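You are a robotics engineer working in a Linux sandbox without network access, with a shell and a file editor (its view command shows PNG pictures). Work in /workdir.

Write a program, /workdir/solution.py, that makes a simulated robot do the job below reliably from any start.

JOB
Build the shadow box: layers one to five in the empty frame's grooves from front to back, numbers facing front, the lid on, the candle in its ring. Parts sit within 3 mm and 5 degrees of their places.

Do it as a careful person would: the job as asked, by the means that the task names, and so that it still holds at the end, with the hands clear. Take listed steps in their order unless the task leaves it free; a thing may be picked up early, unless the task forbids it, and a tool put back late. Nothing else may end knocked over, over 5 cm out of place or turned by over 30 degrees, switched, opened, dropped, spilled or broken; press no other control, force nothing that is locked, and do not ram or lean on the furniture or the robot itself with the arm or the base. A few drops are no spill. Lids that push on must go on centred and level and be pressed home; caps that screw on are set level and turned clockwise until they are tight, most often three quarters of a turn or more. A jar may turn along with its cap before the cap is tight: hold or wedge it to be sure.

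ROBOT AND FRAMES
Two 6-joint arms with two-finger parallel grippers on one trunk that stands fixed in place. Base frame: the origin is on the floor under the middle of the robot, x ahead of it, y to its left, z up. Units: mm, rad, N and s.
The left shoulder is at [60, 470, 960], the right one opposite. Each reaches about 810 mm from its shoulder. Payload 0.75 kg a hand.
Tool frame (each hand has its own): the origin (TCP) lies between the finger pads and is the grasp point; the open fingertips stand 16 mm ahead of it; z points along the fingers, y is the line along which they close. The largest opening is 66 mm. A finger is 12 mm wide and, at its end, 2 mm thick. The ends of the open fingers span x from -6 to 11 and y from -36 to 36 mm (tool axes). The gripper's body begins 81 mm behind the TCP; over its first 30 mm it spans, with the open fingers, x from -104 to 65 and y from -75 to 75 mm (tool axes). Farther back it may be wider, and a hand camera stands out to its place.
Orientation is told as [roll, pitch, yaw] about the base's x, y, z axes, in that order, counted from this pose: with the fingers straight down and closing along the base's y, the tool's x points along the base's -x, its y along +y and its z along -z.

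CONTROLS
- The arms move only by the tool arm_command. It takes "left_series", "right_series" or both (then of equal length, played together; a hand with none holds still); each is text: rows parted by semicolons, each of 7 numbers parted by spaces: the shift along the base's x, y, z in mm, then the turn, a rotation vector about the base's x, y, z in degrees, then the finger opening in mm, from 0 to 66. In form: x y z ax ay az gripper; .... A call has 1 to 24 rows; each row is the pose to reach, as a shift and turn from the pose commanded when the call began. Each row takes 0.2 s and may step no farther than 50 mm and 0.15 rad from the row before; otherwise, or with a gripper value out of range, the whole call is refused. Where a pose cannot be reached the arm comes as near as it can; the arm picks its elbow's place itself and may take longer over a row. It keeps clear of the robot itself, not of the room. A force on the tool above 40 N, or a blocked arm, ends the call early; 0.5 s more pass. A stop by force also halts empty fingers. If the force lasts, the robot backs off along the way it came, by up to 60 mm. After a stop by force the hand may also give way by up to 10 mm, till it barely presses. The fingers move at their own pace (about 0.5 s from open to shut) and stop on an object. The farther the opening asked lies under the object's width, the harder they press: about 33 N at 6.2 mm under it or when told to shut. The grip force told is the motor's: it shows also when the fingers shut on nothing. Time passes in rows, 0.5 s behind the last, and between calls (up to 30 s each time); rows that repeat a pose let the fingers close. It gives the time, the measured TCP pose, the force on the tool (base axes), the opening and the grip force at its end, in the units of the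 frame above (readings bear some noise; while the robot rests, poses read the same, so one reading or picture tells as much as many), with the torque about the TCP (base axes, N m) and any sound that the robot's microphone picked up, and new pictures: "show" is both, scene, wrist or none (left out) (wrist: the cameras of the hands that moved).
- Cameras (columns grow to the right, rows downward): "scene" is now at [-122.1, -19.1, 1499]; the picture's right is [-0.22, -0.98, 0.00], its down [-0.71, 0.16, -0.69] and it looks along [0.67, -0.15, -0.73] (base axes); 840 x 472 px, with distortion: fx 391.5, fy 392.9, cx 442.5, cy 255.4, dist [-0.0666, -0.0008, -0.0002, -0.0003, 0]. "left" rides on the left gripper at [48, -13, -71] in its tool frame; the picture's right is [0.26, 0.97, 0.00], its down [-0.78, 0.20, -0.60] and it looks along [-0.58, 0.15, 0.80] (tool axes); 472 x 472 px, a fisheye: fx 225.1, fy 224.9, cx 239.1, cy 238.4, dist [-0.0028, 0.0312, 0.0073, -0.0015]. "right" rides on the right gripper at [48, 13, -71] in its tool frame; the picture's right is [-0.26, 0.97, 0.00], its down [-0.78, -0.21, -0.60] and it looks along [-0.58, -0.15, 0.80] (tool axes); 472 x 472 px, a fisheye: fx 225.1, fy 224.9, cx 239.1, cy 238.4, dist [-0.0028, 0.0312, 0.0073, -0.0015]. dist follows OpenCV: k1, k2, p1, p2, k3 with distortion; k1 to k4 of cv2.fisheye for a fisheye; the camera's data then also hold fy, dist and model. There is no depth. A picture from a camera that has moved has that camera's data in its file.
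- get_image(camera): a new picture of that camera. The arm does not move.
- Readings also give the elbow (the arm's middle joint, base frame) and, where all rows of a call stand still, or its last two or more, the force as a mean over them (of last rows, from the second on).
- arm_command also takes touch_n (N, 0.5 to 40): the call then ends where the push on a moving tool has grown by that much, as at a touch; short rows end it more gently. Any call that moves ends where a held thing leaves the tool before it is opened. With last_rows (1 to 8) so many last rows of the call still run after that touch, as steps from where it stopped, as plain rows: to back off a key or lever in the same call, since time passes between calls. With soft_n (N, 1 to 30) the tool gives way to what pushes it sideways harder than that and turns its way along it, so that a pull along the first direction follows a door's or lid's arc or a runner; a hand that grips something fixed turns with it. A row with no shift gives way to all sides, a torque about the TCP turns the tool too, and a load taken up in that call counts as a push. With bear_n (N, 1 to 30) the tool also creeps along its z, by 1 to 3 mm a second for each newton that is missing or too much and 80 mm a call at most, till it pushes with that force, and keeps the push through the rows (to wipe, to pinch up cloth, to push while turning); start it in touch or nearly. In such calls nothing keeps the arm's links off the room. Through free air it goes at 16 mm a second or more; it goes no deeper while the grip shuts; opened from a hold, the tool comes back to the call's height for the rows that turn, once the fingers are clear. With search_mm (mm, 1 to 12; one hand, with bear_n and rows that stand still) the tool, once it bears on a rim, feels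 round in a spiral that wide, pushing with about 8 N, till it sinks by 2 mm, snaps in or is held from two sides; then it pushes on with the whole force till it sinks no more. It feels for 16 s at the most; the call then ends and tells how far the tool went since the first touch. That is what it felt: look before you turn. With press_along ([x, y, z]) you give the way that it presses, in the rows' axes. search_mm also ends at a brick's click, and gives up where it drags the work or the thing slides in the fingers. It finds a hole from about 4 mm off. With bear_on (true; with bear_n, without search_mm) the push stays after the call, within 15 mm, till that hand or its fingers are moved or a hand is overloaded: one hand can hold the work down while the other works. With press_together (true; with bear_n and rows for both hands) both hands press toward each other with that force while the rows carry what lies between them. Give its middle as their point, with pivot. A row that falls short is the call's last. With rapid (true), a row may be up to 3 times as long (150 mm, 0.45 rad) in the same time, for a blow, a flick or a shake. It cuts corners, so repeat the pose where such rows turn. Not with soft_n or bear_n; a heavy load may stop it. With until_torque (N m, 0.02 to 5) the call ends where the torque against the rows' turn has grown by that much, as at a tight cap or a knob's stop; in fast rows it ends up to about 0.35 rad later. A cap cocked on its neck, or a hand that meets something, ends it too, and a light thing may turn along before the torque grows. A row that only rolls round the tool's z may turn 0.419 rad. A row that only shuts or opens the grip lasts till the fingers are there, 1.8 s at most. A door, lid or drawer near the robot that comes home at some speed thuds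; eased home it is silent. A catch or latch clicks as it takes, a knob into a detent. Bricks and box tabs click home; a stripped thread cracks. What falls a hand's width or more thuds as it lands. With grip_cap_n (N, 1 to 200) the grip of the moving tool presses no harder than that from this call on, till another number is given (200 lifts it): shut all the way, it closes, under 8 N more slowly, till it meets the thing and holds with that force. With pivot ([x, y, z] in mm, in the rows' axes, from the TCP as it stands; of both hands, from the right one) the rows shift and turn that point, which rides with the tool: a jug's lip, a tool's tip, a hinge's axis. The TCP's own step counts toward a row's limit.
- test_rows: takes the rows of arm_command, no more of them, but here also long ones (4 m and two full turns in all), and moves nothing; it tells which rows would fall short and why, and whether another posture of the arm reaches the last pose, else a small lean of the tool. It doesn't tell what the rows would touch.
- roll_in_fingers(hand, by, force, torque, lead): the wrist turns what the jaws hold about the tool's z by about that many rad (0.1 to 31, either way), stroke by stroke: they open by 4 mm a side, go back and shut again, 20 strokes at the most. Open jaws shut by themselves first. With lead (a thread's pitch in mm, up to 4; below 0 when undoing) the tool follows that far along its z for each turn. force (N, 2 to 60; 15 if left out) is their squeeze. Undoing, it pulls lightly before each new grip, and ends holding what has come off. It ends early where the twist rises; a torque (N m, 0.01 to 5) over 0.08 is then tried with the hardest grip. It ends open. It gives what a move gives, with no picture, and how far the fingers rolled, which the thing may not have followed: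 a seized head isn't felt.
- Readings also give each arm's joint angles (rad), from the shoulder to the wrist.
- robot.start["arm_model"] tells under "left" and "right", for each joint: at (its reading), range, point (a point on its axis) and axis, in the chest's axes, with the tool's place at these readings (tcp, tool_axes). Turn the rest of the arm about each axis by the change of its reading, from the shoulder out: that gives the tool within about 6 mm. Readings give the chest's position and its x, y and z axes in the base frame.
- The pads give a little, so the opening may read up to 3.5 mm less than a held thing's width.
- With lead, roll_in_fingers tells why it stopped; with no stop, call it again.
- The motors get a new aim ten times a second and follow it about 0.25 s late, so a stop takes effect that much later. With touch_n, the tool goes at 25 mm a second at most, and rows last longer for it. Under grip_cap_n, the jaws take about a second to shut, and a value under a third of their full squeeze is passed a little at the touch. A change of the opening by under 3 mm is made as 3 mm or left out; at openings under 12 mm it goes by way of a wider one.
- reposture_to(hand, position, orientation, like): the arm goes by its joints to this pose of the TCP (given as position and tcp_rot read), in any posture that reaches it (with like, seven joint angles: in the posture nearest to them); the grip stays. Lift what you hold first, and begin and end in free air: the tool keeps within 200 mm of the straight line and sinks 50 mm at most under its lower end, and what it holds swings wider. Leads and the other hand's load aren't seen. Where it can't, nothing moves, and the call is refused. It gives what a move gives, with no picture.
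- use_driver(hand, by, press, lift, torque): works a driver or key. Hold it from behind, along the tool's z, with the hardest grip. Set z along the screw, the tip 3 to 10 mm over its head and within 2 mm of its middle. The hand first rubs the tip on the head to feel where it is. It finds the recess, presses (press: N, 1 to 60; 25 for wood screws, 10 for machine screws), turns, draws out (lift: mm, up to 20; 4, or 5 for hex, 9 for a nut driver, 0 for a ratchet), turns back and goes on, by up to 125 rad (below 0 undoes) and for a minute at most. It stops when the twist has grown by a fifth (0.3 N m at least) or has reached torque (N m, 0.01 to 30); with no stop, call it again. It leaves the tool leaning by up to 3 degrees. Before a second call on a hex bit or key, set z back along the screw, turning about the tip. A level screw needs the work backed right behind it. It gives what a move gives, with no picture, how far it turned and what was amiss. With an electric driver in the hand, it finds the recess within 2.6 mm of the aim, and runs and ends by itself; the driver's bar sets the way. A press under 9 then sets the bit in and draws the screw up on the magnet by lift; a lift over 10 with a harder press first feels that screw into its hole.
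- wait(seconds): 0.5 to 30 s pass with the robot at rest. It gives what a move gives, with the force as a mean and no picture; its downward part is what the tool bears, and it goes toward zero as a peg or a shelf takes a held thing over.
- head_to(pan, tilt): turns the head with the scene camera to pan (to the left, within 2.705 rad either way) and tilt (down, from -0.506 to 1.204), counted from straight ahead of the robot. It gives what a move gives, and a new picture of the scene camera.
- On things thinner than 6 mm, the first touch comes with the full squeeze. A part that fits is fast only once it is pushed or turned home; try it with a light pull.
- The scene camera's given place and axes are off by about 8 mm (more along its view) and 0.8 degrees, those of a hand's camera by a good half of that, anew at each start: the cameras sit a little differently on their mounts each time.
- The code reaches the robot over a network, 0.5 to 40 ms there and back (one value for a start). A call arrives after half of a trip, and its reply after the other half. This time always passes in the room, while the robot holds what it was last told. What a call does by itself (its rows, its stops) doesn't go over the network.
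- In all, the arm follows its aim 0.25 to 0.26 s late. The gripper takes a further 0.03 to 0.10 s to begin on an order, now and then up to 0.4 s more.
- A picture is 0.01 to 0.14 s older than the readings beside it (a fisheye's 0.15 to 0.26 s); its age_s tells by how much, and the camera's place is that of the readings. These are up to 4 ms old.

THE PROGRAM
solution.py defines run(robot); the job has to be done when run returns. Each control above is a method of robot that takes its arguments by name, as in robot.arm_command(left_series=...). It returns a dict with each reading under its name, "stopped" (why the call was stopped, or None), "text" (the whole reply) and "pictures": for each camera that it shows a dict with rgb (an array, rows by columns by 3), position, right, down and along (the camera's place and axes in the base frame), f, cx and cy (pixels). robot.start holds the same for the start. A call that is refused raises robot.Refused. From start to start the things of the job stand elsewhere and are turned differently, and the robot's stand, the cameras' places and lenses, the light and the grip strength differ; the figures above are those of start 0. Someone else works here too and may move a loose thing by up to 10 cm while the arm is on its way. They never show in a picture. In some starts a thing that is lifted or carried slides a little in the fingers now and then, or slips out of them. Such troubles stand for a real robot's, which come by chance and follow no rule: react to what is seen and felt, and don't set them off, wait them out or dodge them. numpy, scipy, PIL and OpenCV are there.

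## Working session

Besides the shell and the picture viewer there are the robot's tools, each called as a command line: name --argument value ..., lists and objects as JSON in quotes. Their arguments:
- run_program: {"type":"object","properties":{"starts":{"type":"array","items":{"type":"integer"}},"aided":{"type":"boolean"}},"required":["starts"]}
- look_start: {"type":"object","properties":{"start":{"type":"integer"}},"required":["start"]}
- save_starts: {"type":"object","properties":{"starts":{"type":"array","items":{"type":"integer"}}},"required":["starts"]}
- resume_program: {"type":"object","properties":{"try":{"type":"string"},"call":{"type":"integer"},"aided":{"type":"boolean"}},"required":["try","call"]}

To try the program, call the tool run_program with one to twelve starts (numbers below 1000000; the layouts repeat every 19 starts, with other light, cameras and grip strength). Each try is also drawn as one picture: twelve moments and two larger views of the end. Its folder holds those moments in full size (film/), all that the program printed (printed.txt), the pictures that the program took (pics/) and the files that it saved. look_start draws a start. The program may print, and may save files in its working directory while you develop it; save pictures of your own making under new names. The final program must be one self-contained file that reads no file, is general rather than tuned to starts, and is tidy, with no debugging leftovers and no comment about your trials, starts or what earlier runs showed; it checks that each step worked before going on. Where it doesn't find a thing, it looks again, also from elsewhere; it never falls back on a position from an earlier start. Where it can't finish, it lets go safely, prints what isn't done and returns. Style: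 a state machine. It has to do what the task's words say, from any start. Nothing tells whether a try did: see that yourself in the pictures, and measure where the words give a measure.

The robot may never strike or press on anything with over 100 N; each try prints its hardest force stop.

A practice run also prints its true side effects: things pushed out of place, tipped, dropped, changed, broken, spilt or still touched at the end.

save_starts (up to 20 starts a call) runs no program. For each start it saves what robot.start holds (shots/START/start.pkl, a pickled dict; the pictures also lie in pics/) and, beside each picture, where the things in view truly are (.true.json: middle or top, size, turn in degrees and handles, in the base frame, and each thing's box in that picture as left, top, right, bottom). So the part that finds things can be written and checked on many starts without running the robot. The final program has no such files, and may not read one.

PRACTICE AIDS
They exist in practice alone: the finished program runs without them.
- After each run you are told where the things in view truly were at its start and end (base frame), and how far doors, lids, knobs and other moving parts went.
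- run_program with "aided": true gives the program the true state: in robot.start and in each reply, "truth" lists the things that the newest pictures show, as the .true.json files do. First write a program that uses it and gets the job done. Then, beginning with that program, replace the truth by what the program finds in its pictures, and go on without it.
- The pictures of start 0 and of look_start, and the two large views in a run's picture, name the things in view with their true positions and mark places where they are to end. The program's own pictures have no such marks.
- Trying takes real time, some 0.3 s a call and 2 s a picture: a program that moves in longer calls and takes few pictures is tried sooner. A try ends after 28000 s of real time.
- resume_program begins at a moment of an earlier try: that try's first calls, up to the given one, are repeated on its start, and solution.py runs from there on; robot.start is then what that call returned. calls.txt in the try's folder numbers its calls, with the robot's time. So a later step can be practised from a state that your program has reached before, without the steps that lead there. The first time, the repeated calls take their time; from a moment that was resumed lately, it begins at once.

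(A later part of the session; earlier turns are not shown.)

```bash
cd /workdir && cat src/40_arm.py src/50_bench.py
```

```text
# ---------------------------------------------------------------- the arms' build

UPPER_ARM, UPPER_BEND, FOREARM, WRIST_TO_TCP = 306.0, 0.197, 300.0, 199.7
JOINT_LOW = np.array([-3.05, -1.81, 0.04, -3.05, -1.83, -3.05])
JOINT_HIGH = np.array([3.05, 1.22, 3.10, 3.05, 2.19, 3.05])
WRIST_TO_TOOL = np.array([[0.0, 0, 1], [0, 1, 0], [-1, 0, 0]])
TOOL_DOWN = np.diag([-1.0, 1.0, -1.0])


def shoulder(hand):
    return np.array([60.0, 470.0 * SIDE[hand], 960.0])


def forearm_axes(joints):
    return Rotation.from_euler("ZY", np.stack([joints[..., 0], joints[..., 1] + joints[..., 2] - np.pi / 2], -1))


def elbow_of(hand, joints):
    swing, lift = joints[..., 0], joints[..., 1] + UPPER_BEND
    way = np.stack([np.sin(lift) * np.cos(swing), np.sin(lift) * np.sin(swing), np.cos(lift)], -1)
    return shoulder(hand) + UPPER_ARM * way


def tool_of(hand, joints):
    """The tool pose for six joint angles, all counted as on the right arm."""
    forearm = forearm_axes(joints)
    axes = (forearm * Rotation.from_euler("XYX", joints[3:])).as_matrix() @ WRIST_TO_TOOL
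    return pose(elbow_of(hand, joints) + forearm.apply([FOREARM, 0, 0]) + WRIST_TO_TCP * axes[:, 2], axes)


def joints_of(hand, tools):
    """Joint angles for tool poses, and how far each wrist centre then is from the shoulder."""
    reach = tools[..., :3, 3] - WRIST_TO_TCP * tools[..., :3, 2] - shoulder(hand)
    stretch = np.linalg.norm(reach, axis=-1)
    bend = np.arccos(np.clip((stretch ** 2 - UPPER_ARM ** 2 - FOREARM ** 2) / (2 * UPPER_ARM * FOREARM), -1, 1))
    lift = np.arccos(reach[..., 2] / stretch) - np.arctan2(FOREARM * np.sin(bend), UPPER_ARM + FOREARM * np.cos(bend))
    arm = np.stack([np.arctan2(reach[..., 1], reach[..., 0]), lift - UPPER_BEND, bend + UPPER_BEND], -1)
    wrist = forearm_axes(arm).inv() * Rotation.from_matrix(tools[..., :3, :3] @ WRIST_TO_TOOL.T)
    return np.concatenate([arm, wrist.as_euler("XYX")], -1), stretch


def strain(hand, tools):
    """How near tool poses bring the arm to its limits: 0 at ease, 1 close to a limit, infinite beyond."""
    joints, stretch = joints_of(hand, tools)
    room = np.minimum(joints - JOINT_LOW, JOINT_HIGH - joints).min(-1)
    nearness = np.max([(stretch - 520) / 65, (330 - stretch) / 90, (0.45 - room) / 0.33, (0.55 - joints[..., 4]) / 0.33], 0)
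    return np.where(nearness > 1.2, np.inf, np.maximum(nearness, 0) ** 2)


def limbs(hand, tool, width):
    """The bodies of an arm, from the fingers to the elbow."""
    joints = joints_of(hand, tool)[0]
    return gripper(tool, width) + [Body(FOREARM_SHAPE, pose(elbow_of(hand, joints), forearm_axes(joints).as_matrix()))]


class Trouble(Exception):
    """A step did not work out."""


class Arm:
    """One arm.  Its readings are put right by joint offsets that are learnt from pictures."""

    # Each joint has to travel this far to get over its friction and play.
    RUN_UP = np.array([0.025, 0.05, 0.05, 0.04, 0.035, 0.035])

    def __init__(self, robot, hand):
        self.robot, self.hand = robot, hand
        self.offsets = np.zeros(9)
        self.doubt = np.diag([0.012] * 3 + [0.045] * 3 + [8.0] * 3) ** 2
        self.note(robot.start)
        self.opening = min(66.0, self.width)
        self.mount = inverse(self.reading) @ View(robot.start["pictures"][hand]).pose

    def note(self, reply):
        axes = Rotation.from_euler("xyz", reply[self.hand + "_tcp_rot"]).as_matrix() @ TOOL_DOWN
        self.reading = pose(reply[self.hand + "_position"], axes)
        self.width = reply[self.hand + "_grip_width"]

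    def _tool(self, offsets):
        return pose(offsets[6:]) @ tool_of(self.hand, joints_of(self.hand, self.reading)[0] + offsets[:6])

    @property
    def tool(self):
        return self._tool(self.offsets)

    def bodies(self):
        return limbs(self.hand, self.tool, self.width)

    def learn(self, tool):
        """One Kalman step on the offsets, from the tool pose that a picture showed."""
        def miss(offsets):
            guess = self._tool(offsets)
            return np.concatenate([tool[:3, 3] - guess[:3, 3], turn_of(tool @ inverse(guess))])

        self.doubt = self.doubt + np.diag([0.003] * 6 + [1.2] * 3) ** 2
        slope = np.array([miss(self.offsets) - miss(self.offsets + step) for step in np.eye(9) * 1e-4]).T * 1e4
        gain = self.doubt @ slope.T @ inverse(slope @ self.doubt @ slope.T + np.diag([0.1] * 3 + [0.0005] * 3) ** 2)
        for _ in range(2):
            self.offsets = self.offsets + gain @ miss(self.offsets)
        self.doubt = self.doubt - gain @ slope @ self.doubt

    def _send(self, rows, **options):
        text = ";".join(" ".join(f"{value:.3f}" for value in (*row, self.opening)) for row in rows)
        reply = self.robot.arm_command(**{self.hand + "_series": text}, **options)
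        self.note(reply)
        return reply["stopped"]

    def follow(self, path, pace=25.0, **options):
        """Leads the tool through poses at up to pace mm a row, and tells why it stopped if it did.

        pace may be given for each leg.
        """
        joints = joints_of(self.hand, pose(-self.offsets[6:]) @ np.array(path))[0] - self.offsets[:6]
        corners = [self.reading] + [tool_of(self.hand, angles) for angles in joints]
        aims = []
        for start, end, step in zip(corners, corners[1:], np.broadcast_to(pace, len(joints))):
            shift, turn = end[:3, 3] - start[:3, 3], turn_of(end @ inverse(start))
            count = max(1, int(np.ceil(max(np.linalg.norm(shift), 300 * np.linalg.norm(turn)) / step)))
            aims += [pose(start[:3, 3] + share * shift, (pose(turn=share * turn) @ start)[:3, :3])
                     for share in np.arange(1, count + 1) / count]
        aims.append(aims[-1])
        origin = self.reading
        for first in range(0, len(aims), 24):
            batch = aims[first:first + 24]
            stopped = self._send([(*(aim[:3, 3] - origin[:3, 3]), *turn_of(aim @ inverse(origin)) / DEG)
                                  for aim in batch], **options)
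            if stopped:
                return stopped
            origin = batch[-1]
        return "fell short" if np.linalg.norm(self.reading[:3, 3] - origin[:3, 3]) > 35 else None

    def move(self, path, pace=25.0):
        stopped = self.follow(path, pace)
        if stopped:
            raise Trouble(f"the {self.hand} arm stopped: {stopped}")

    def settle(self, tool, run_up):
        """Comes straight down to a pose, each time with the same run-up of every joint, so that friction repeats."""
        above = lifted(tool, run_up)
        here, there = joints_of(self.hand, np.array([tool, above]))[0]
        way = there - here
        extra = np.where(way < -0.004, -1, 1) * np.maximum(self.RUN_UP - np.abs(way), 0)
        swung = tool_of(self.hand, there + extra)
        swung = lifted(swung, max(0.0, above[2, 3] - swung[2, 3]))
        risen = lifted(self.tool, max(0.0, above[2, 3] - self.tool[2, 3]))
        self.move([risen, swung, swung, above, tool], pace=[14, 14, 14, 10, 7])

    def grip(self, opening):
        self.opening = opening
        self._send([np.zeros(6)] * 2)

    def look(self):
        view = View(self.robot.get_image(camera=self.hand)["pictures"][self.hand])
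        view.pose = self.tool @ self.mount
        return view

    def calibrate(self):
        """Finds from the fingertips in the picture how the camera sits on the hand."""
        view, tool = self.look(), self.tool
        tips = [Body(FINGER_TIPS[side], tool @ pose([0, side * self.width / 2, 0])) for side in (1, -1)]
        fit = Fit(tips, [(view, tips)], [Freedom([view], view.pose, (0.006, 0.006, 0.006, 3, 3, 6))])
        if fit.search().refine().quality > 0.6:
            self.mount = inverse(tool) @ view.pose
        return fit.quality > 0.6


# ---------------------------------------------------------------- what is where

SHAPES = {"mat": MAT, "sample": SAMPLE, "frame": FRAME, "lid": LID, "candle": CANDLE, "holder": HOLDER, **LAYERS}
WHOLE_BENCH = ((400, 0), (260, 680))
ON_THE_MAT = (0.0002, 0.0002, 0.01, 2.5, 2.5, 0.05)
IN_A_SLOT = (0.04, 0.001, 0.004, 0.8, 0.4, 0.1)


def in_slot(holder, y, reversed_, lean=0.0):
    return holder @ pose([0, y, SLOT_FLOOR], [lean, 0, 0]) @ pose(turn=np.pi * reversed_ * UP)


class Bench:
    """The things as last seen, and which of them stand in the holder or on the frame."""

    def __init__(self):
        self.things, self.support = {}, {}

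    def group(self, name):
        """The thing that carries this one, followed by all that it carries."""
        root = self.support.get(name, name)
        return [self.things[root]] + [self.things[part] for part, under in self.support.items() if under == root]

    def bodies(self, but=()):
        return [body for body in self.things.values() if body not in but] + [Body(PLATFORM, pose())]

    def standing(self):
        """The names of the things that stand on the mat by themselves, and of the mat."""
        return [name for name in self.things if name not in self.support]

    def register(self, view, riders, hiding, reference, spread, names):
        """Puts a camera and the things named right by each other, and tells how well each of them fits the picture.

        riders are bodies that move with the camera; hiding are others that may be in the way.
        """
        sights, freedoms, owners = [], [Freedom([view] + riders, reference, spread)], []
        for name in names:
            group = self.group(name)
            freedoms.append(Freedom(group, pose(group[0].middle), ON_THE_MAT))
            if name == "holder":
                freedoms += [Freedom([layer], layer.pose, IN_A_SLOT) for layer in group[1:]]
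            parts = [[body] for body in group] if name == "holder" else [group]
            sights += [(view, bodies) for bodies in parts]
            owners += [names.index(name)] * len(parts)
        fit = Fit(self.bodies() + riders + hiding, sights, freedoms).search().refine((4, 3, 2, 1.5))
        counts, hits = (np.bincount(owners, values) for values in (fit.counts, fit.counts * fit.qualities))
        return fit, {name: hit / count for name, count, hit in zip(names, counts, hits) if count >= 25}

    def face_layers(self, view, hiding):
        """Finds for each layer in the holder which way it faces and leans."""
        for layer in self.group("holder")[1:]:
            best, start = (0.0, layer.pose), layer.pose
            for turn in (0, np.pi):
                layer.pose = start @ pose(turn=turn * UP)
                fit = Fit(self.bodies() + hiding, [(view, [layer])], [Freedom([layer], layer.pose, IN_A_SLOT)])
                best = max(best, (fit.search(100).refine().quality, layer.pose), key=lambda entry: entry[0])
            layer.pose = best[1]

    def find(self, view, name, hiding):
        """Looks for a thing, with all that it carries, anywhere at first and later near where it was."""
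        known = name in self.things
        group = self.group(name) if known else [Body(SHAPES[name], pose())]
        others = self.bodies(but=group) + hiding
        if known:
            shape = merged(group)
            places = likely_places(view, shape, (group[0].pose[:2, 3], (170, 170)))
            guesses = [(score, Body(shape, place)) for score, place in places[:5]]
        elif name == "holder":
            guesses = [self._filled_holder(view, place) for _, place in likely_places(view, FULL_HOLDER, WHOLE_BENCH)[:12]]
            guesses = sorted(guesses, key=lambda guess: -guess[0])[:4]
        else:
            guesses = [(score, Body(SHAPES[name], place))
                       for score, place in likely_places(view, SHAPES[name], WHOLE_BENCH)[:5]]
        best, best_merit = None, 0.0
        for score, body in guesses:
            freedom = Freedom([body], pose(body.middle), (0.004, 0.004, 0.05, 4, 4, 4))
            fit = Fit(others + [body], [(view, [body])], [freedom])
            quality = fit.search(300).refine().quality
            if quality > 0.45 and score > 0.25 and quality + score > best_merit:
                best, best_merit = body, quality + score
        if best is None:
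            return False
        motion = self._levelled(view, best) @ inverse(group[0].pose)
        for body in group:
            body.pose = motion @ body.pose
        self.things[name] = group[0]
        if not known and name == "holder":
            for number, y in self._slots(view, best.pose)[1].items():
                self.things[number] = Body(LAYERS[number], self._facing(view, group[0].pose, y))
                self.support[number] = "holder"
        return True

    @staticmethod
    def _levelled(view, body):
        """The pose on the mat that looks most like the body's pose from this camera."""
        sight = body.middle - view.pose[:3, 3]
        place = body.pose[:3, 3] + sight * (MAT_TOP - body.pose[2, 3]) / sight[2]
        return pose(place, yaw_of(body.pose) * UP)

    @staticmethod
    def _facing(view, holder, y):
        return in_slot(holder, y, apply(inverse(holder), view.pose[:3, 3])[1] > 0)

    @staticmethod
    def _slots(view, holder):
        """Tells by the colours of their top bars which layer stands in which slot, and how well that fits."""
        bar = [(x, 0, z) for x in range(-50, 51, 5) for z in (82, 86)]
        bars = np.array([[apply(in_slot(holder, y, False, lean * DEG), bar) for lean in range(-6, 7, 2)]
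                         for y in SLOT_PLACES])
        shares = np.array([view.colour_share(colour, bars).max(1) for colour in LAYER_COLOURS.values()])
        rows, slots = linear_sum_assignment(-shares)
        return shares[rows, slots].mean(), {number: SLOT_PLACES[slot] for number, slot in zip(LAYER_COLOURS, slots)}

    def _filled_holder(self, view, place):
        score, slots = self._slots(view, place)
        layers = [Body(LAYERS[number], self._facing(view, place, y)) for number, y in slots.items()]
        return score, Body(merged([Body(HOLDER, place)] + layers), place)
```

```bash
cd /workdir && cat src/60_plan.py src/70_job.py
```

```text
# ---------------------------------------------------------------- planning

PARKED = {hand: pose([270, 500 * SIDE[hand], 1040], TOOL_DOWN) for hand in HANDS}
OFF_LIMITS = [Body(Shape([box((180, 900), (-900, 900), (700, 775), GREY, False)]), pose()),
              Body(Shape([box((-300, -150), (-90, 90), (830, 1600), GREY, False)]), pose())]


def pinch(point, yaw, tilt, pad=(2.9, 0, 8)):
    """The tool pose that has a spot between its pads at a point; tilt leans it to the camera's side."""
    return pose(point, yaw * UP) @ pose(turn=[0, -tilt, 0]) @ pose(turn=TOOL_DOWN) @ inverse(pose(pad))


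class Part:
    """How a part may be held and how it goes home.  Heights count from where it rests."""

    def __init__(self, name, seat, grips, symmetry, thickness, opening, over, lift, mouth, clear, drop, feet, play):
        self.name, self.seat, self.grips = name, seat, grips
        self.turns = [pose(turn=2 * np.pi * step / symmetry * UP) for step in range(symmetry)]
        self.thickness, self.opening = thickness, opening
        self.over = over  # where the fingertips are just above it
        self.lift = lift  # frees it from where it stands
        self.mouth = mouth  # where it meets the frame
        self.clear = clear  # where it may swing over the frame
        self.drop = drop  # how far it may slide home by itself
        self.feet = np.array(feet, float)  # the points that have to be aimed
        self.play = np.array(play)  # how well, along the frame's x and y


def layer_part(number):
    grips = [pinch([tab_place(number), 0, 103], yaw, tilt * DEG) for yaw in (0, np.pi) for tilt in range(-45, 61, 5)]
    return Part(number, groove(number), grips, symmetry=1, thickness=2, opening=22, over=28, lift=125, mouth=RIM - FLOOR,
                clear=120, drop=26, feet=[(-59, 0, 0), (59, 0, 0)], play=(0.5, 1.4))


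PARTS = [layer_part(number) for number in LAYERS] + [
    Part("lid", LID_SEAT, [pinch([0, 0, 45], yaw * DEG, tilt * DEG) for yaw in range(0, 180, 15)
                           for tilt in range(-30, 41, 10)],
         symmetry=2, thickness=19, opening=44, over=26, lift=60, mouth=7, clear=30, drop=0,
         feet=[(x, y, 0) for x in (-74, 74) for y in (-37, 37)], play=(0.6, 0.6)),
    Part("candle", CANDLE_SEAT, [pinch([0, 0, 58], 0, tilt * DEG, (x, 0, 3)) for tilt in range(-40, 41, 5) for x in (-1, 3)],
         symmetry=24, thickness=30, opening=56, over=30, lift=100, mouth=11, clear=18, drop=4, feet=[(0, 0, 0)], play=(0.8, 0.8))]


class Plan:
    """Which hand takes a part, how, and how it sets it down."""

    def __init__(self, hand, grip, turn, seat, release):
        self.hand, self.grip, self.turn, self.seat, self.release = hand, grip, turn, seat, release


def crowding(gap):
    return np.inf if gap < 1.5 else (max(0.0, 9 - gap) / 7.5) ** 2


def plan_for(part, bench):
    """The plan that strains an arm least and keeps the hand farthest from all else, or None."""
    body, frame = bench.things[part.name], bench.things["frame"].pose
    others = bench.bodies(but=[body])

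    def effort(hand, tool, heights):
        return strain(hand, np.array([lifted(tool, height) for height in heights])).max()

    def room(hand, tool, opening):
        return clearance(limbs(hand, tool, opening), others, 9)

    def taking(hand, grip, turn):
        tool = body.pose @ turn @ grip
        cost = effort(hand, tool, (0, part.lift))
        if cost < np.inf:
            cost += crowding(min(room(hand, tool, part.opening), room(hand, lifted(tool, 20), part.opening),
                                 clearance([Body(HAND, tool)], [body], 9)))
        return cost

    def setting(hand, grip, turn, release):
        tool = frame @ part.seat @ turn @ grip
        cost = effort(hand, tool, (release, part.clear + 20)) + (release / 20) ** 2
        if cost < np.inf:
            cost += crowding(room(hand, lifted(tool, release), part.thickness + 10))
        return cost

    best, best_cost = None, np.inf
    for grip in sorted(part.grips, key=lambda grip: grip[2, 2]):
        for hand in HANDS:
            cost = 1.5 * (1 + grip[2, 2]) / (1 - np.cos(45 * DEG))
            if cost >= best_cost:
                continue
            taken, turn = min((taking(hand, grip, turn), index) for index, turn in enumerate(part.turns))
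            if cost + taken >= best_cost:
                continue
            placed, seat, release = min((setting(hand, grip, turn, release), index, release)
                                        for index, turn in enumerate(part.turns) for release in range(0, part.drop + 1, 4))
            if cost + taken + placed < best_cost:
                best, best_cost = Plan(hand, grip, part.turns[turn], part.seat @ part.turns[seat], release), cost + taken + placed
    return best


def route(hand, start, goal, bodies_at, obstacles):
    """Tool poses from start to goal, straight in the joints or by way of raised postures, that touch nothing."""
    def gap(tool):
        return clearance(bodies_at(tool), obstacles, 25)

    first, last = joints_of(hand, np.array([start, goal]))[0]
    ends, random = (gap(start), gap(goal)), np.random.default_rng(0)
    for attempt in range(120):
        rise = np.array([0, -1, 0, 0, 1, 0]) * 0.08 * (attempt % 6)
        detour = random.normal(size=6) * [1, 0.5, 1, 1, 1, 1] * 0.006 * attempt * (attempt >= 12)
        corners = [first, first + 0.04 * (last - first) + rise, (first + last) / 2 + rise + detour,
                   last + 0.04 * (first - last) + rise, last]
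        joints = np.vstack([np.linspace(a, b, 2 + int(np.abs((b - a) * [2, 2, 1.5, 1, 1, 1]).max() / 0.12))[1:]
                            for a, b in zip(corners, corners[1:])])
        inner = joints[:-1]
        if np.any((inner < JOINT_LOW + 0.06) | (inner > JOINT_HIGH - 0.06)) or inner[:, 4].min() < 0.12:
            continue
        path = [tool_of(hand, angles) for angles in joints]
        needed = [min(25 if attempt < 6 else 12, *(end - 3 + 0.1 * np.linalg.norm(tool[:3, 3] - near[:3, 3])
                                                   for end, near in zip(ends, (start, goal)))) for tool in path]
        if all(gap(path[index]) >= needed[index] for index in random.permutation(len(path))):
            return path
    return None


def lookouts(arm, sample, points, dislike, scene, obstacles):
    """Tool poses from which an arm's camera sees some points well, the best first.

    sample is a picture of that camera; dislike gives a cost for each direction to look from.
    """
    azimuth, elevation, distance, roll = np.array(np.meshgrid(
        np.arange(0, 360, 10) * DEG, np.array([22, 32, 42, 55]) * DEG, (200, 240, 290), np.arange(-90, 91, 30) * DEG)
    ).reshape(4, -1)
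    away = np.stack([np.cos(azimuth) * np.cos(elevation), np.sin(azimuth) * np.cos(elevation), np.sin(elevation)], 1)
    right = unit(np.cross(UP, away))
    cameras = np.tile(np.eye(4), (len(away), 1, 1))
    cameras[:, :3, :3] = (np.stack([right, np.cross(right, away), -away], 2)
                          @ Rotation.from_euler("ZX", np.stack([roll, np.full_like(roll, -22 * DEG)], 1)).as_matrix())
    cameras[:, :3, 3] = points.mean(0) + distance[:, None] * away
    tools = cameras @ inverse(arm.mount)
    cost = strain(arm.hand, tools) + dislike(away) + (distance - 200) / 80 + 0.1 * roll ** 2
    found = []
    for index in np.argsort(cost)[:min(1500, np.isfinite(cost).sum())]:
        if len(found) >= 3 and cost[index] > sorted(entry[0] for entry in found)[2]:
            break
        bodies, eye = limbs(arm.hand, tools[index], 66), cameras[index, :3, 3]
        if clearance(bodies, obstacles, 25) < 25:
            continue
        sample.pose = cameras[index]
        seen = cast(scene + bodies, eye, unit(points - eye))[0] > np.linalg.norm(points - eye, axis=1) - 10
        seen &= sample.inside(sample.project(points), 15)
        found.append((cost[index] + 6 * (1 - seen.mean()), tools[index]))
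    return [tool for _, tool in sorted(found, key=lambda entry: entry[0])]


# ---------------------------------------------------------------- the job

FIRST_LOOK, LATER_LOOK = np.array([0.035] * 3 + [11.0] * 3), np.array([0.014] * 3 + [4.0] * 3)
IN_THE_FINGERS = (0.02, 0.05, 0.02, 2.0, 0.6, 2.0)


class Job:
    """The state machine.  Each state is a method that returns the next one."""

    def __init__(self, robot):
        self.robot, self.bench = robot, Bench()
        self.arms = {hand: Arm(robot, hand) for hand in HANDS}
        self.looked = set()
        self.todo = list(PARTS)
        self.plan = self.hold = None

    def run(self):
        state = self.begin
        while state:
            state = state()

    # ---- shorthands

    @property
    def part(self):
        return self.todo[0]

    @property
    def body(self):
        return self.bench.things[self.part.name]

    @property
    def worker(self):
        return self.arms[self.plan.hand]

    @property
    def watcher(self):
        return self.other(self.worker)

    def other(self, arm):
        return next(one for one in self.arms.values() if one is not arm)

    def seat(self, height=0.0):
        return lifted(self.bench.things["frame"].pose @ self.plan.seat, height)

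    def miss(self, height):
        """How far the part's feet are from where they belong at a height over the seat, in the frame's axes."""
        offsets = apply(self.body.pose, self.part.feet) - apply(self.seat(height), self.part.feet)
        return offsets @ self.bench.things["frame"].pose[:3, :3]

    # ---- moving

    def travel(self, arm, goal):
        load = [self.body] if self.hold is not None and arm is self.worker else []
        obstacles = self.bench.bodies(but=load) + OFF_LIMITS + self.other(arm).bodies()
        path = route(arm.hand, arm.tool, goal, lambda tool: limbs(arm.hand, tool, arm.width)
                     + [Body(body.shape, tool @ self.hold) for body in load], obstacles)
        if path is None:
            raise Trouble(f"the {arm.hand} arm has no free way")
        arm.move(path, 20 if load else 30)
        for body in load:
            body.pose = arm.tool @ self.hold

    def park(self, arm):
        self.travel(arm, PARKED[arm.hand])

    def go_and_look(self, arm, points, dislike, hiding, busy=()):
        obstacles = self.bench.bodies() + OFF_LIMITS + self.other(arm).bodies() + list(busy)
        tools = lookouts(arm, View(self.robot.start["pictures"][arm.hand]), points, dislike, hiding, obstacles)
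        if not tools:
            raise Trouble(f"the {arm.hand} arm has no place to look from")
        self.travel(arm, tools[0])

    # ---- seeing

    def locate(self, arm, name):
        """Finds from a hand's camera where that hand truly is, and where a thing and its neighbours stand."""
        bench, view = self.bench, arm.look()
        root = bench.support.get(name, name)
        near = [one for one in bench.standing()
                if one == "mat" or np.linalg.norm(bench.things[one].middle - bench.things[root].middle) < 260]
        for spread in (LATER_LOOK, FIRST_LOOK, 1.6 * FIRST_LOOK)[arm.hand not in self.looked:]:
            fit, qualities = bench.register(view, arm.bodies(), self.other(arm).bodies(), view.pose, spread, near)
            if qualities.get(root, 0) > 0.5:
                arm.learn(view.pose @ inverse(arm.mount))
                self.looked.add(arm.hand)
                return view
            fit.undo()
        raise Trouble(f"the {root} is not where it was")

    def watch(self):
        """Finds from both hand cameras where the held part is, over the frame and in the fingers."""
        worker, watcher, body = self.worker, self.watcher, self.body
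        body.pose = worker.tool @ self.hold
        own, side, frame = worker.look(), watcher.look(), self.bench.group("frame")
        holding, looking = worker.bodies(), watcher.bodies()
        scene = self.bench.bodies() + holding + looking
        watching = Freedom([side] + looking, side.pose, LATER_LOOK / 2)
        sliding = Freedom([body], worker.tool, IN_THE_FINGERS)
        carrying = Freedom([own, body] + holding, own.pose, LATER_LOOK)
        sights = [(side, frame), (side, [body]), (own, frame), (own, [body])]
        Fit(scene, sights[:1], [watching]).refine((3,))
        Fit(scene, sights[1:3], [carrying]).search()
        Fit(scene, sights[1::2], [sliding]).search(200)
        fit = Fit(scene, sights, [watching, sliding, carrying]).refine((3, 2, 1.5, 1.5))
        if fit.qualities[:2].min() < 0.45:
            raise Trouble("the part or the frame is not where it should be")
        watcher.learn(side.pose @ inverse(watcher.mount))
        worker.learn(own.pose @ inverse(worker.mount))
        self.hold = inverse(worker.tool) @ body.pose

    def head_view(self):
        return View(self.robot.head_to(pan=0, tilt=0.95)["pictures"]["scene"])

    # ---- states

    def begin(self):
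        for arm in self.arms.values():
            arm.opening = 66.0
            self.park(arm)
            arm.calibrate()
        view = self.head_view()
        hiding = [body for arm in self.arms.values() for body in arm.bodies()]
        for name in ("mat", "sample", "frame", "lid", "candle", "holder"):
            if not self.bench.find(view, name, hiding):
                raise Trouble(f"the {name} is not to be seen")
        return self.read_numbers

    def read_numbers(self):
        holder = self.bench.things["holder"].pose
        arm = self.arms["left" if holder[1, 3] > 0 else "right"]
        points = np.array([apply(self.bench.things[number].pose, [tab_place(number), 0, 101]) for number in LAYERS])
        self.go_and_look(arm, points, lambda away: 4 * (away @ holder[:3, 0]) ** 2 + (away[:, 0] > 0), [])
        view = self.locate(arm, "holder")
        self.bench.face_layers(view, arm.bodies())
        self.park(arm)
        return self.choose

    def choose(self):
        if not self.todo:
            return None
        self.plan = plan_for(self.part, self.bench)
        if self.plan is None:
            raise Trouble("no grip reaches both places")
        self.body.pose = self.body.pose @ self.plan.turn
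        return self.reach

    def reach(self):
        arm = self.worker
        self.travel(arm, lifted(self.body.pose @ self.plan.grip, 75))
        self.locate(arm, self.part.name)
        arm.opening = self.part.opening
        return self.grasp

    def grasp(self):
        arm, part = self.worker, self.part
        for height, play in ((part.over, 3.5), (0, 1.8)):
            for _ in range(5):
                arm.settle(lifted(self.body.pose @ self.plan.grip, height), part.over + 22 - height)
                self.locate(arm, part.name)
                miss = arm.tool[:3, 3] - lifted(self.body.pose @ self.plan.grip, height)[:3, 3]
                if np.linalg.norm(miss) < play:
                    break
            else:
                raise Trouble("the hand does not get to the part")
        arm.grip(0.0)
        self.hold = inverse(arm.tool) @ self.body.pose
        self.hold = pose([0, -(self.hold @ self.plan.grip)[1, 3], 0]) @ self.hold
        self.bench.support[part.name] = "hand"
        return self.lift

    def lift(self):
        arm = self.worker
        arm.move([lifted(arm.tool, 20), lifted(arm.tool, self.part.lift)], [7, 15])
        self.body.pose = arm.tool @ self.hold
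        return self.carry

    def carry(self):
        part, frame = self.part, self.bench.things["frame"].pose
        self.travel(self.worker, self.seat(part.clear + 20) @ inverse(self.hold))
        low = self.seat(part.mouth + 5)
        points = np.vstack([apply(low, part.feet), apply(low, (self.body.shape.low + self.body.shape.high) / 2),
                            apply(frame, [(x, y, RIM) for x in (-70, 70) for y in (0, 66)])])
        busy = [body for height in (self.plan.release, part.mouth, part.clear)
                for body in limbs(self.plan.hand, self.seat(height) @ inverse(self.hold), part.opening)]
        self.go_and_look(self.watcher, points, lambda away: 4 * (away @ frame[:3, 0]) ** 2 + 1.5 * away[:, 2] ** 2,
                         limbs(self.plan.hand, low @ inverse(self.hold), part.thickness), busy)
        self.locate(self.watcher, "frame")
        self.watch()
        return self.align

    def align(self):
        part = self.part
        for height, play in ((part.clear, 3.0), (part.mouth + 5, part.play)):
            for _ in range(8):
                self.worker.settle(self.seat(height) @ inverse(self.hold), part.clear + 20 - height)
                self.watch()
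                if np.all(np.abs(self.miss(height)[:, :2]) < play):
                    break
            else:
                raise Trouble("the part cannot be lined up")
        return self.insert

    def insert(self):
        arm, part = self.worker, self.part
        for height in (part.mouth - 10, part.mouth - 50, self.plan.release):
            height = max(height, self.plan.release)
            arm.move([lifted(arm.tool, -self.miss(height)[:, 2].mean())], 7)
            self.watch()
            if self.miss(height)[:, 2].max() > 4:
                raise Trouble("the part does not go in")
            if height == self.plan.release:
                break
        return self.release

    def release(self):
        arm = self.worker
        arm.grip(self.part.thickness + 10.0)
        self.hold, self.body.pose = None, self.seat()
        self.bench.support[self.part.name] = "frame"
        arm.move([lifted(arm.tool, 70)], 10)
        self.locate(self.watcher, "frame")
        self.park(self.watcher)
        arm.opening = 66.0
        self.park(arm)
        self.todo.pop(0)
        return self.choose


def run(robot):
    Job(robot).run()
```

```bash
cd /workdir && cat build.sh dev/hooks.py dev/rec.py dev/replay.py dev/lib.py dev/t20.py dev/t21.py dev/x1.py
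```

```text
#!/bin/bash
cd /workdir
if [ "$1" = dev ]; then cat src/*.py dev/hooks.py $2 dev/rec.py > solution.py; else cat src/*.py > solution.py; fi
python -m py_compile solution.py && rm -rf __pycache__


# ---- dev only: prints
import time as _tm
np.set_printoptions(suppress=True, precision=1, linewidth=200)
_T0 = _tm.process_time()
def _hook(cls, name, after=None, before=None):
    f = getattr(cls, name)
    def g(s, *a, **k):
        if before: before(s, *a, **k)
        r = f(s, *a, **k)
        if after: after(s, r, *a, **k)
        return r
    g.__name__ = name
    setattr(cls, name, g)
def _n(j): return len(getattr(j.robot, '_log', ())) - 1
_last = {}
_hook(Fit, 'refine', lambda s, r, *a: _last.update(fit=s))
_snaps = []
def _snap(j, state):
    import copy
    plain = lambda o, skip: {k: copy.deepcopy(v) for k, v in vars(o).items() if k not in skip}
    _snaps.append(dict(call=_n(j), state=state, things={k: b.pose.copy() for k, b in j.bench.things.items()}, bench=plain(j.bench, ('things',)),
                       arms={h: plain(a, ('robot',)) for h, a in j.arms.items()}, todo=[p.name for p in j.todo], plan=j.plan and plain(j.plan, ()),
                       job=plain(j, ('robot', 'bench', 'arms', 'todo', 'plan'))))
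def _restore(j, s):
    j.bench.things = {k: Body(SHAPES[k], p) for k, p in s['things'].items()}; vars(j.bench).update(s['bench']); vars(j).update(s['job'])
    for h, a in j.arms.items(): vars(a).update(s['arms'][h])
    j.todo = [p for p in PARTS if p.name in s['todo']]
    if s['plan']: j.plan = Plan.__new__(Plan); vars(j.plan).update(s['plan'])
    return getattr(j, s['state'])
for _s in STATES if 'STATES' in globals() else 'begin read_numbers choose reach grasp lift carry align insert release'.split():
    _hook(Job, _s, before=lambda j, _s=_s: _snap(j, _s) or print('[%d %.0fs] %s %s' % (_n(j), _tm.process_time() - _T0, _s, j.todo[0].name if j.todo else ''), flush=True))
_hook(Job, 'choose', lambda j, r: j.todo and j.plan and print('   plan', j.plan.hand, 'tilt %.0f' % (np.arcsin(-j.plan.grip[2, 0]) / DEG), 'release', j.plan.release))
_hook(Arm, 'calibrate', lambda a, r: print('   mount', a.hand, a.mount[:3, 3], '%.2f' % _last['fit'].quality))
_hook(Bench, 'register', lambda b, r, *a: print('   reg', ' '.join('%s %.2f' % x for x in r[1].items()), 'cam', r[0].freedoms[0].taken * r[0].freedoms[0].spread / [DEG, DEG, DEG, 1, 1, 1]))
_hook(Bench, 'face_layers', lambda b, r, *a: print('   faces', [(k, round(yaw_of(b.things[k].pose) / DEG), round(b.things[k].pose[0, 2] / DEG)) for k in LAYERS]))
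def _loc(j, r, arm, name):
    if j.plan and j.hold is None and arm is j.worker and name == j.part.name:
        print('   [%d] tool-grip' % _n(j), arm.tool[:3, 3] - (j.body.pose @ j.plan.grip)[:3, 3], turn_of(inverse(j.body.pose @ j.plan.grip) @ arm.tool) / DEG)
_hook(Job, 'locate', _loc)
def _watch(j, r, *a, **k):
    f = _last['fit']; m = j.miss(0); h = j.hold @ j.plan.grip; rel = inverse(j.seat()) @ j.body.pose
    print('   [%d] watch q' % _n(j), (f.qualities * 100).round().astype(int), 'n', f.counts, 'feet', m.mean(0).round(2), 'rot', turn_of(rel) / DEG, 'hold', h[:3, 3], turn_of(h) / DEG, flush=True)
_hook(Job, 'watch', _watch)


# ---- dev only: records all calls
import pickle as _pk, time as _time, traceback as _tb
class _Rec:
    def __init__(s, robot):
        s._r = robot; s.start = robot.start; s.Refused = robot.Refused; s._log = [('start', {}, robot.start)]
    def __getattr__(s, name):
        f = getattr(s._r, name)
        def call(**kw):
            try: r = f(**kw)
            except s.Refused as e:
                s._log.append((name, kw, str(e))); print('REFUSED', name, e); raise
            s._log.append((name, kw, r)); return r
        return call
_run = run
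def run(robot):
    r = _Rec(robot)
    try:
        if 'RESUME' in globals():
            d = '/workdir/runs/' + RESUME[0]; r._log = _pk.load(open(d + '/rec.pkl', 'rb'))[:RESUME[1] + 1]; r.start = r._log[0][2]
            old = _pk.load(open(d + '/snaps.pkl', 'rb')); _snaps.extend(s for s in old if s['call'] < RESUME[1])
            j = Job(r); state = _restore(j, [s for s in old if s['call'] == RESUME[1]][0])
            if 'experiment' in globals(): experiment(j)
            else: j.begin = state; j.run()
        else: _run(r)
    except Exception: print(''.join(_tb.format_exc().splitlines(True)[-7:]))
    finally: _pk.dump(r._log, open('rec.pkl', 'wb')); _pk.dump(_snaps, open('snaps.pkl', 'wb'))
"""python replay.py RUN [own] calls... : replays a run offline and draws the last fit after each listed call"""
import sys
from lib import *
import lib
class End(BaseException): pass
class Fake:
    class Refused(Exception): pass
    def __init__(s,run,last=None): s._all=rec(run); s.start=s._all[0][2]; s._log=[s._all[0]]; s.last=last; s.k=0
    def __getattr__(s,name):
        def call(**kw):
            s.k+=1
            if s.k>=len(s._all) or (s.last and s.k>s.last): raise End()
            n,k,r=s._all[s.k]
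            if n!=name: print('DIVERGED',s.k,n,name); raise End()
            s._log.append(s._all[s.k])
            if isinstance(r,str): raise s.Refused(r)
            return r
        return call
def load(run,own):
    g={}
    if own: exec(open(f'{lib._here}/../runs/{run}/solution.py').read().split('# ---- dev only: records')[0],g)
    else:
        g=lib.__dict__; exec(open(lib._here+'/hooks.py').read(),g)
    return g
def draw(g,fit,s=2,gamma=.8):
    ims={}
    for v,bs in fit.sights: ims[v]=overlay(v,fit.scene,bs,s,gamma,ims.get(v))
    return list(ims.values())
def play(run,calls=(),own=False,s=2,last=None):
    g=load(run,own); r=Fake(run,last or (max(calls) if calls else None)); out={}; fits={}
    def after(f,res,*a,**k):
        if r.k in calls: out[r.k]=draw(g,f,s); fits[r.k]=f
    g['_hook'](g['Fit'],'refine',after); job=g['Job'](r)
    sf=f'{lib._here}/../runs/{run}/snaps.pkl'
    if calls and os.path.exists(sf):
        sn=[x for x in pickle.load(open(sf,'rb')) if x['call']<min(calls)]; sn=[x for x in sn if x['call']==sn[-1]['call']][0]
        r.k=sn['call']; r._log=r._all[:r.k+1]; job.begin=g['_restore'](job,sn)
    try: job.run()
    except End: pass
    except g['Trouble'] as e: print('TROUBLE',e)
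    if not os.path.exists(sf): pickle.dump(g['_snaps'],open(sf,'wb'))
    return job,out,fits
if __name__=='__main__':
    own='own' in sys.argv; calls=[int(a) for a in sys.argv[2:] if a.isdigit()]
    job,out,_=play(sys.argv[1],calls,own)
    ims=[i for k in calls for i in out.get(k,[])]
    if ims: sheet(ims,min(2,len(ims)))
import glob,pickle,os,json
_here=os.path.dirname(os.path.abspath(__file__))
for _f in sorted(glob.glob(_here+'/../src/*.py')): exec(compile(open(_f).read(),_f,'exec'))
from scipy.optimize import least_squares
R0=np.diag([-1.,1,-1])
def readpose(r,h): return pose(r[h+'_position'],Rotation.from_euler('xyz',r[h+'_tcp_rot']).as_matrix()@R0)
def pics(run,cam):
    out=[];last={}
    for tag,r in pickle.load(open(_here+'/../runs/'+run+'/log.pkl','rb')):
        last={**last,**r}
        if cam in (r.get('pictures') or {}): out.append((tag,r['pictures'][cam],last))
    return out
def start(s): return pickle.load(open(f'{_here}/../shots/{s}/start.pkl','rb'))
def truth(s):
    th={}
    for c in ['scene','left','right']:
        for t in json.load(open(f'{_here}/../shots/{s}/pics/000_{c}.true.json'))['things']: th[t['name']]=t
    return th
def overlay(view,scene,bodies,s=3,gamma=.8,im=None,reach=1.5):
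    if im is None: im=cv2.resize((255*(np.clip(view.rgb,0,255)/255)**gamma).astype(np.uint8)[...,::-1],None,fx=s,fy=s,interpolation=cv2.INTER_CUBIC)
    o=Outline(view,scene,bodies)
    if len(o.points)==0: return im
    off,w=o.measure(reach)
    for a,ww,e in zip(o.pixels,w,off):
        cv2.circle(im,tuple(np.round(((a+.5)*s-.5)*16).astype(int)),int(5*s),(255,255,255) if ww<.1 else (0,255,0) if abs(e)<.5 else (0,0,255),-1,cv2.LINE_AA,4)
    return im
def ortho(view,M,o,ux,uy,w,h,s,gamma=1):
    a,b=np.meshgrid((np.arange(int(w*s))+.5)/s,(np.arange(int(h*s))+.5)/s)
    P=np.array(o,float)+a[...,None]*np.array(ux,float)+b[...,None]*np.array(uy,float)
    return (255*(np.clip(view.sample(view.project(apply(M,P))),0,255)/255)**gamma).astype(np.uint8)[...,::-1].copy()
def rule(im,s,x0,y0,st=10):
    h,w=im.shape[:2]
    for x in np.arange(np.ceil(x0/st)*st,x0+w/s,st):
        u=int((x-x0)*s); cv2.line(im,(u,0),(u,8),(0,255,255)); cv2.line(im,(u,h-8),(u,h),(0,255,255)); cv2.putText(im,'%d'%x,(u+2,20),0,.4,(0,255,255))
    for y in np.arange(np.floor(y0/st)*st,y0-h/s,-st):
        v=int((y0-y)*s); cv2.line(im,(0,v),(8,v),(0,255,255));cv2.line(im,(w-8,v),(w,v),(0,255,255)); cv2.putText(im,'%d'%y,(10,v+4),0,.4,(0,255,255))
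    return im
def sheet(ims,cols,name='a'):
    H=max(i.shape[0] for i in ims);W=max(i.shape[1] for i in ims)
    ims=[cv2.copyMakeBorder(np.ascontiguousarray(i),0,H-i.shape[0],0,W-i.shape[1],0) for i in ims]
    while len(ims)%cols: ims.append(ims[0]*0)
    cv2.imwrite(f'{_here}/../v/{name}.png',np.vstack([np.hstack(ims[i:i+cols]) for i in range(0,len(ims),cols)]))
def bundle(views,mk,par,free,groups=None,iters=(3,2,1.5,1.5),spread=(.05,.05,.05,8,8,8),pw=.1):
    """mk(par,i)->(scene,bodies). Each sample is tied to its edge by a linear model in the parameters (matched by nearest edge)."""
    par=dict(par); groups=groups or list(range(len(views))); G=max(groups)+1; nf=len(free); spread=np.array(spread)
    tot=np.zeros((G,6))
    def E(bs): return np.concatenate([apply(b.pose,b.shape.edges[:,:2]) for b in bs])
    for R in iters:
        A=np.zeros((nf+6*G,nf+6*G)); rows=[]
        for i,v in enumerate(views):
            sc,bs=mk(par,i); o=Outline(v,sc,bs)
            if len(o.points)<5: continue
            off,w=o.measure(v,R); E0=E(bs); V0=E0.reshape(-1,3); J=np.zeros((len(off),nf+6*G))
            from scipy.spatial import cKDTree
            for k,n in enumerate(free):
                q=dict(par); q[n]+=.01; E1=E(mk(q,i)[1]); E1=np.concatenate([E1,E1[:,::-1]])
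                d,j=cKDTree(E1.reshape(-1,6)).query(E0.reshape(-1,6)); E1=np.where((d<.1)[:,None,None],E1[j],E0)
                P=E1[o.edge,0]+(E1[o.edge,1]-E1[o.edge,0])*o.share[:,None]
                J[:,k]=((v.project(P)-o.pixels)*o.normals).sum(1)/.01
            keep=v.pose.copy()
            for k in range(6):
                x=np.zeros(6); x[k]=1e-3*spread[k]; v.pose=keep@pose(x[3:],x[:3]); J[:,nf+6*groups[i]+k]=((v.project(o.points)-o.pixels)*o.normals).sum(1)/1e-3
            v.pose=keep; rows.append((J,off,w))
        J,off,w=[np.concatenate(a) for a in zip(*rows)]; x=np.zeros(nf+6*G); pr=np.r_[[pw]*nf,np.ones(6*G)]; x0=np.r_[np.zeros(nf),(tot/spread).ravel()]
        for s in R*np.array([1,.6,.4,.3,.25,.25]):
            m=off-J@x; t=w/(1+(m/s)**2)**1.5/.36
            x=np.linalg.solve(J.T@(J*t[:,None])+np.diag(pr),J.T@(t*off)-pr*x0)
        for k,n in enumerate(free): par[n]+=float(np.clip(x[k],-2,2))
        tw=x[nf:].reshape(G,6)*spread; tot+=tw
        for i,v in enumerate(views): v.pose=v.pose@pose(tw[groups[i],3:],tw[groups[i],:3])
        print(R,len(off),np.mean((abs(m)<.8)*np.minimum(2*w,1)).round(2),np.median(abs(m[w>.3])).round(3),{k:round(par[k],2) for k in free},flush=True)
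    return par,tot
def rec(run): return pickle.load(open(_here+'/../runs/'+run+'/rec.pkl','rb'))
def recpics(run,cam): return [r['pictures'][cam] for n,k,r in rec(run) if not isinstance(r,str) and cam in (r.get('pictures') or {})]
def bgr(v): return np.clip(v.rgb,0,255).astype(np.uint8)[...,::-1].copy()
np.set_printoptions(suppress=True,precision=2,linewidth=160)
from replay import *
import lib
g=load('011_start9',False); r=Fake('011_start9'); j=Job(r)
sn=[x for x in pickle.load(open('../runs/010_start9/snaps.pkl','rb')) if x['call']==30][0]; g['_restore'](j,sn)
L=r._all; ims=[]
for k in range(31,49):
    if L[k][0]=='arm_command': j.worker.note(L[k][2])
    elif L[k][1]['camera']=='left':
        r.k=k-1; r._log=L[:k]; j.watch()
        if k in (38,): ims+=[i[100:1100,500:1300] for i in draw(g,g['_last']['fit'],3)]
sheet(ims,2)
from replay import *
j,out,fits=play('010_start9',[30]); f=fits[30]; v=f.sights[0][0]; P=j.body.pose
im=rule(ortho(v,P,(-66,0,120),(1,0,0),(0,0,-1),132,126,6),6,-66,120,5)
F=j.bench.things['frame'].pose
im2=rule(ortho(v,F,(-76,0,126),(1,0,0),(0,0,-1),152,126,6),6,-76,126,10)
sheet([im,im2],2)

RESUME = ('010_start9', 30)
def experiment(j):
    a = j.worker
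    for _ in range(2): a.settle(j.seat(120) @ inverse(j.hold), 20); j.watch()
    F = j.bench.things['frame'].pose[:3, :3]; T0 = a.reading.copy(); q0 = joints_of(a.hand, T0)[0]; rng = np.random.default_rng(1); cur = T0
    def go(poses):
        nonlocal cur
        for i in range(0, len(poses), 24):
            b = poses[i:i + 24]
            a._send([(*(p[:3, 3] - cur[:3, 3]), *turn_of(p @ inverse(cur)) / DEG) for p in b]); cur = b[-1]
    def P(T, z, dq): return tool_of(a.hand, joints_of(a.hand, lifted(T, z))[0] + dq)
    S = np.array([.025, 0, 0, .04, 0, -.035])
    strat = dict(
        A=lambda T: [P(T, 15, 0), P(T, 30, 0), P(T, 30, S / 2), P(T, 30, S), P(T, 30, S), P(T, 30, S / 2)] + [P(T, z, 0) for z in (30, 24, 18, 12, 6, 0, 0, 0)],
        B=lambda T: [P(T, 15, 0), P(T, 30, S / 2), P(T, 30, S), P(T, 30, S)] + [P(T, 30, S * k) for k in (.7, .45, .3, .2, .12, .06, .02)] + [P(T, z, 0) for z in (30, 24, 18, 12, 8, 4, 2, 0, 0, 0)],
        D=lambda T: [P(T, 15, 0), P(T, 30, 0)] + [P(T, z, 0) for z in (30, 24, 18, 12, 6, 0, 0, 0)],
        C=lambda T: [P(T, 10, 0), P(T, 20, 0)] + [P(T, 20, S * .8 * (-.78) ** (k // 2)) for k in range(20)] + [P(T, z, 0) for z in (20, 15, 10, 5, 0, 0, 0)])
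    for name, f in strat.items():
        for i in range(7):
            d = rng.uniform(-1.5, 1.5, 3) * [1, 1, 0]; T = pose(F @ d) @ T0
            go(f(T)); _o = j.watch.__func__; 
            import io, contextlib
            with contextlib.redirect_stdout(io.StringIO()): j.watch()
            m = j.miss(120).mean(0); feet = apply(j.hold, [0, 0, 0])
            print(name, 'cmd', d[:2], 'seen-cmd', (m - d).round(2).tolist(), 'read-cmd', ((apply(a.reading, feet) - apply(T, feet)) @ F).round(2).tolist(), 'dq', (joints_of(a.hand, a.reading)[0] - joints_of(a.hand, T)[0]) * 1e3, flush=True)
```

View /workdir/start0/pics/000_scene.png

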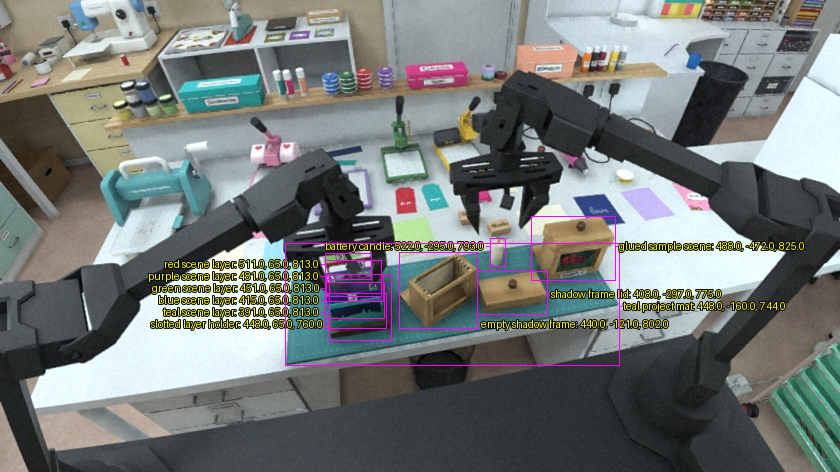

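```bash
cd /workdir && sed -i "s/job=plain(j, ('robot', 'bench', 'arms', 'todo', 'plan'))/job=plain(j, ('robot', 'bench', 'arms', 'todo', 'plan', 'begin'))/" dev/hooks.py && cd dev && OMP_NUM_THREADS=1 python t21.py
```

```text
[23 0s] carry 1
   reg mat 0.90 frame 0.71 lid 0.94 candle 0.89 holder 0.75 cam [-2.4 -0.9 -0.8 11.  -1.1 20.9]
   [30] watch q [71 86 78 58] n [452 173 380  70] feet [ -0.9   5.1 145.6] rot [ 1.5 -0.2  0.4] hold [-2.  -0.1 -2.6] [-0.3  0.4 -0.2]
[30 3s] align 1
```

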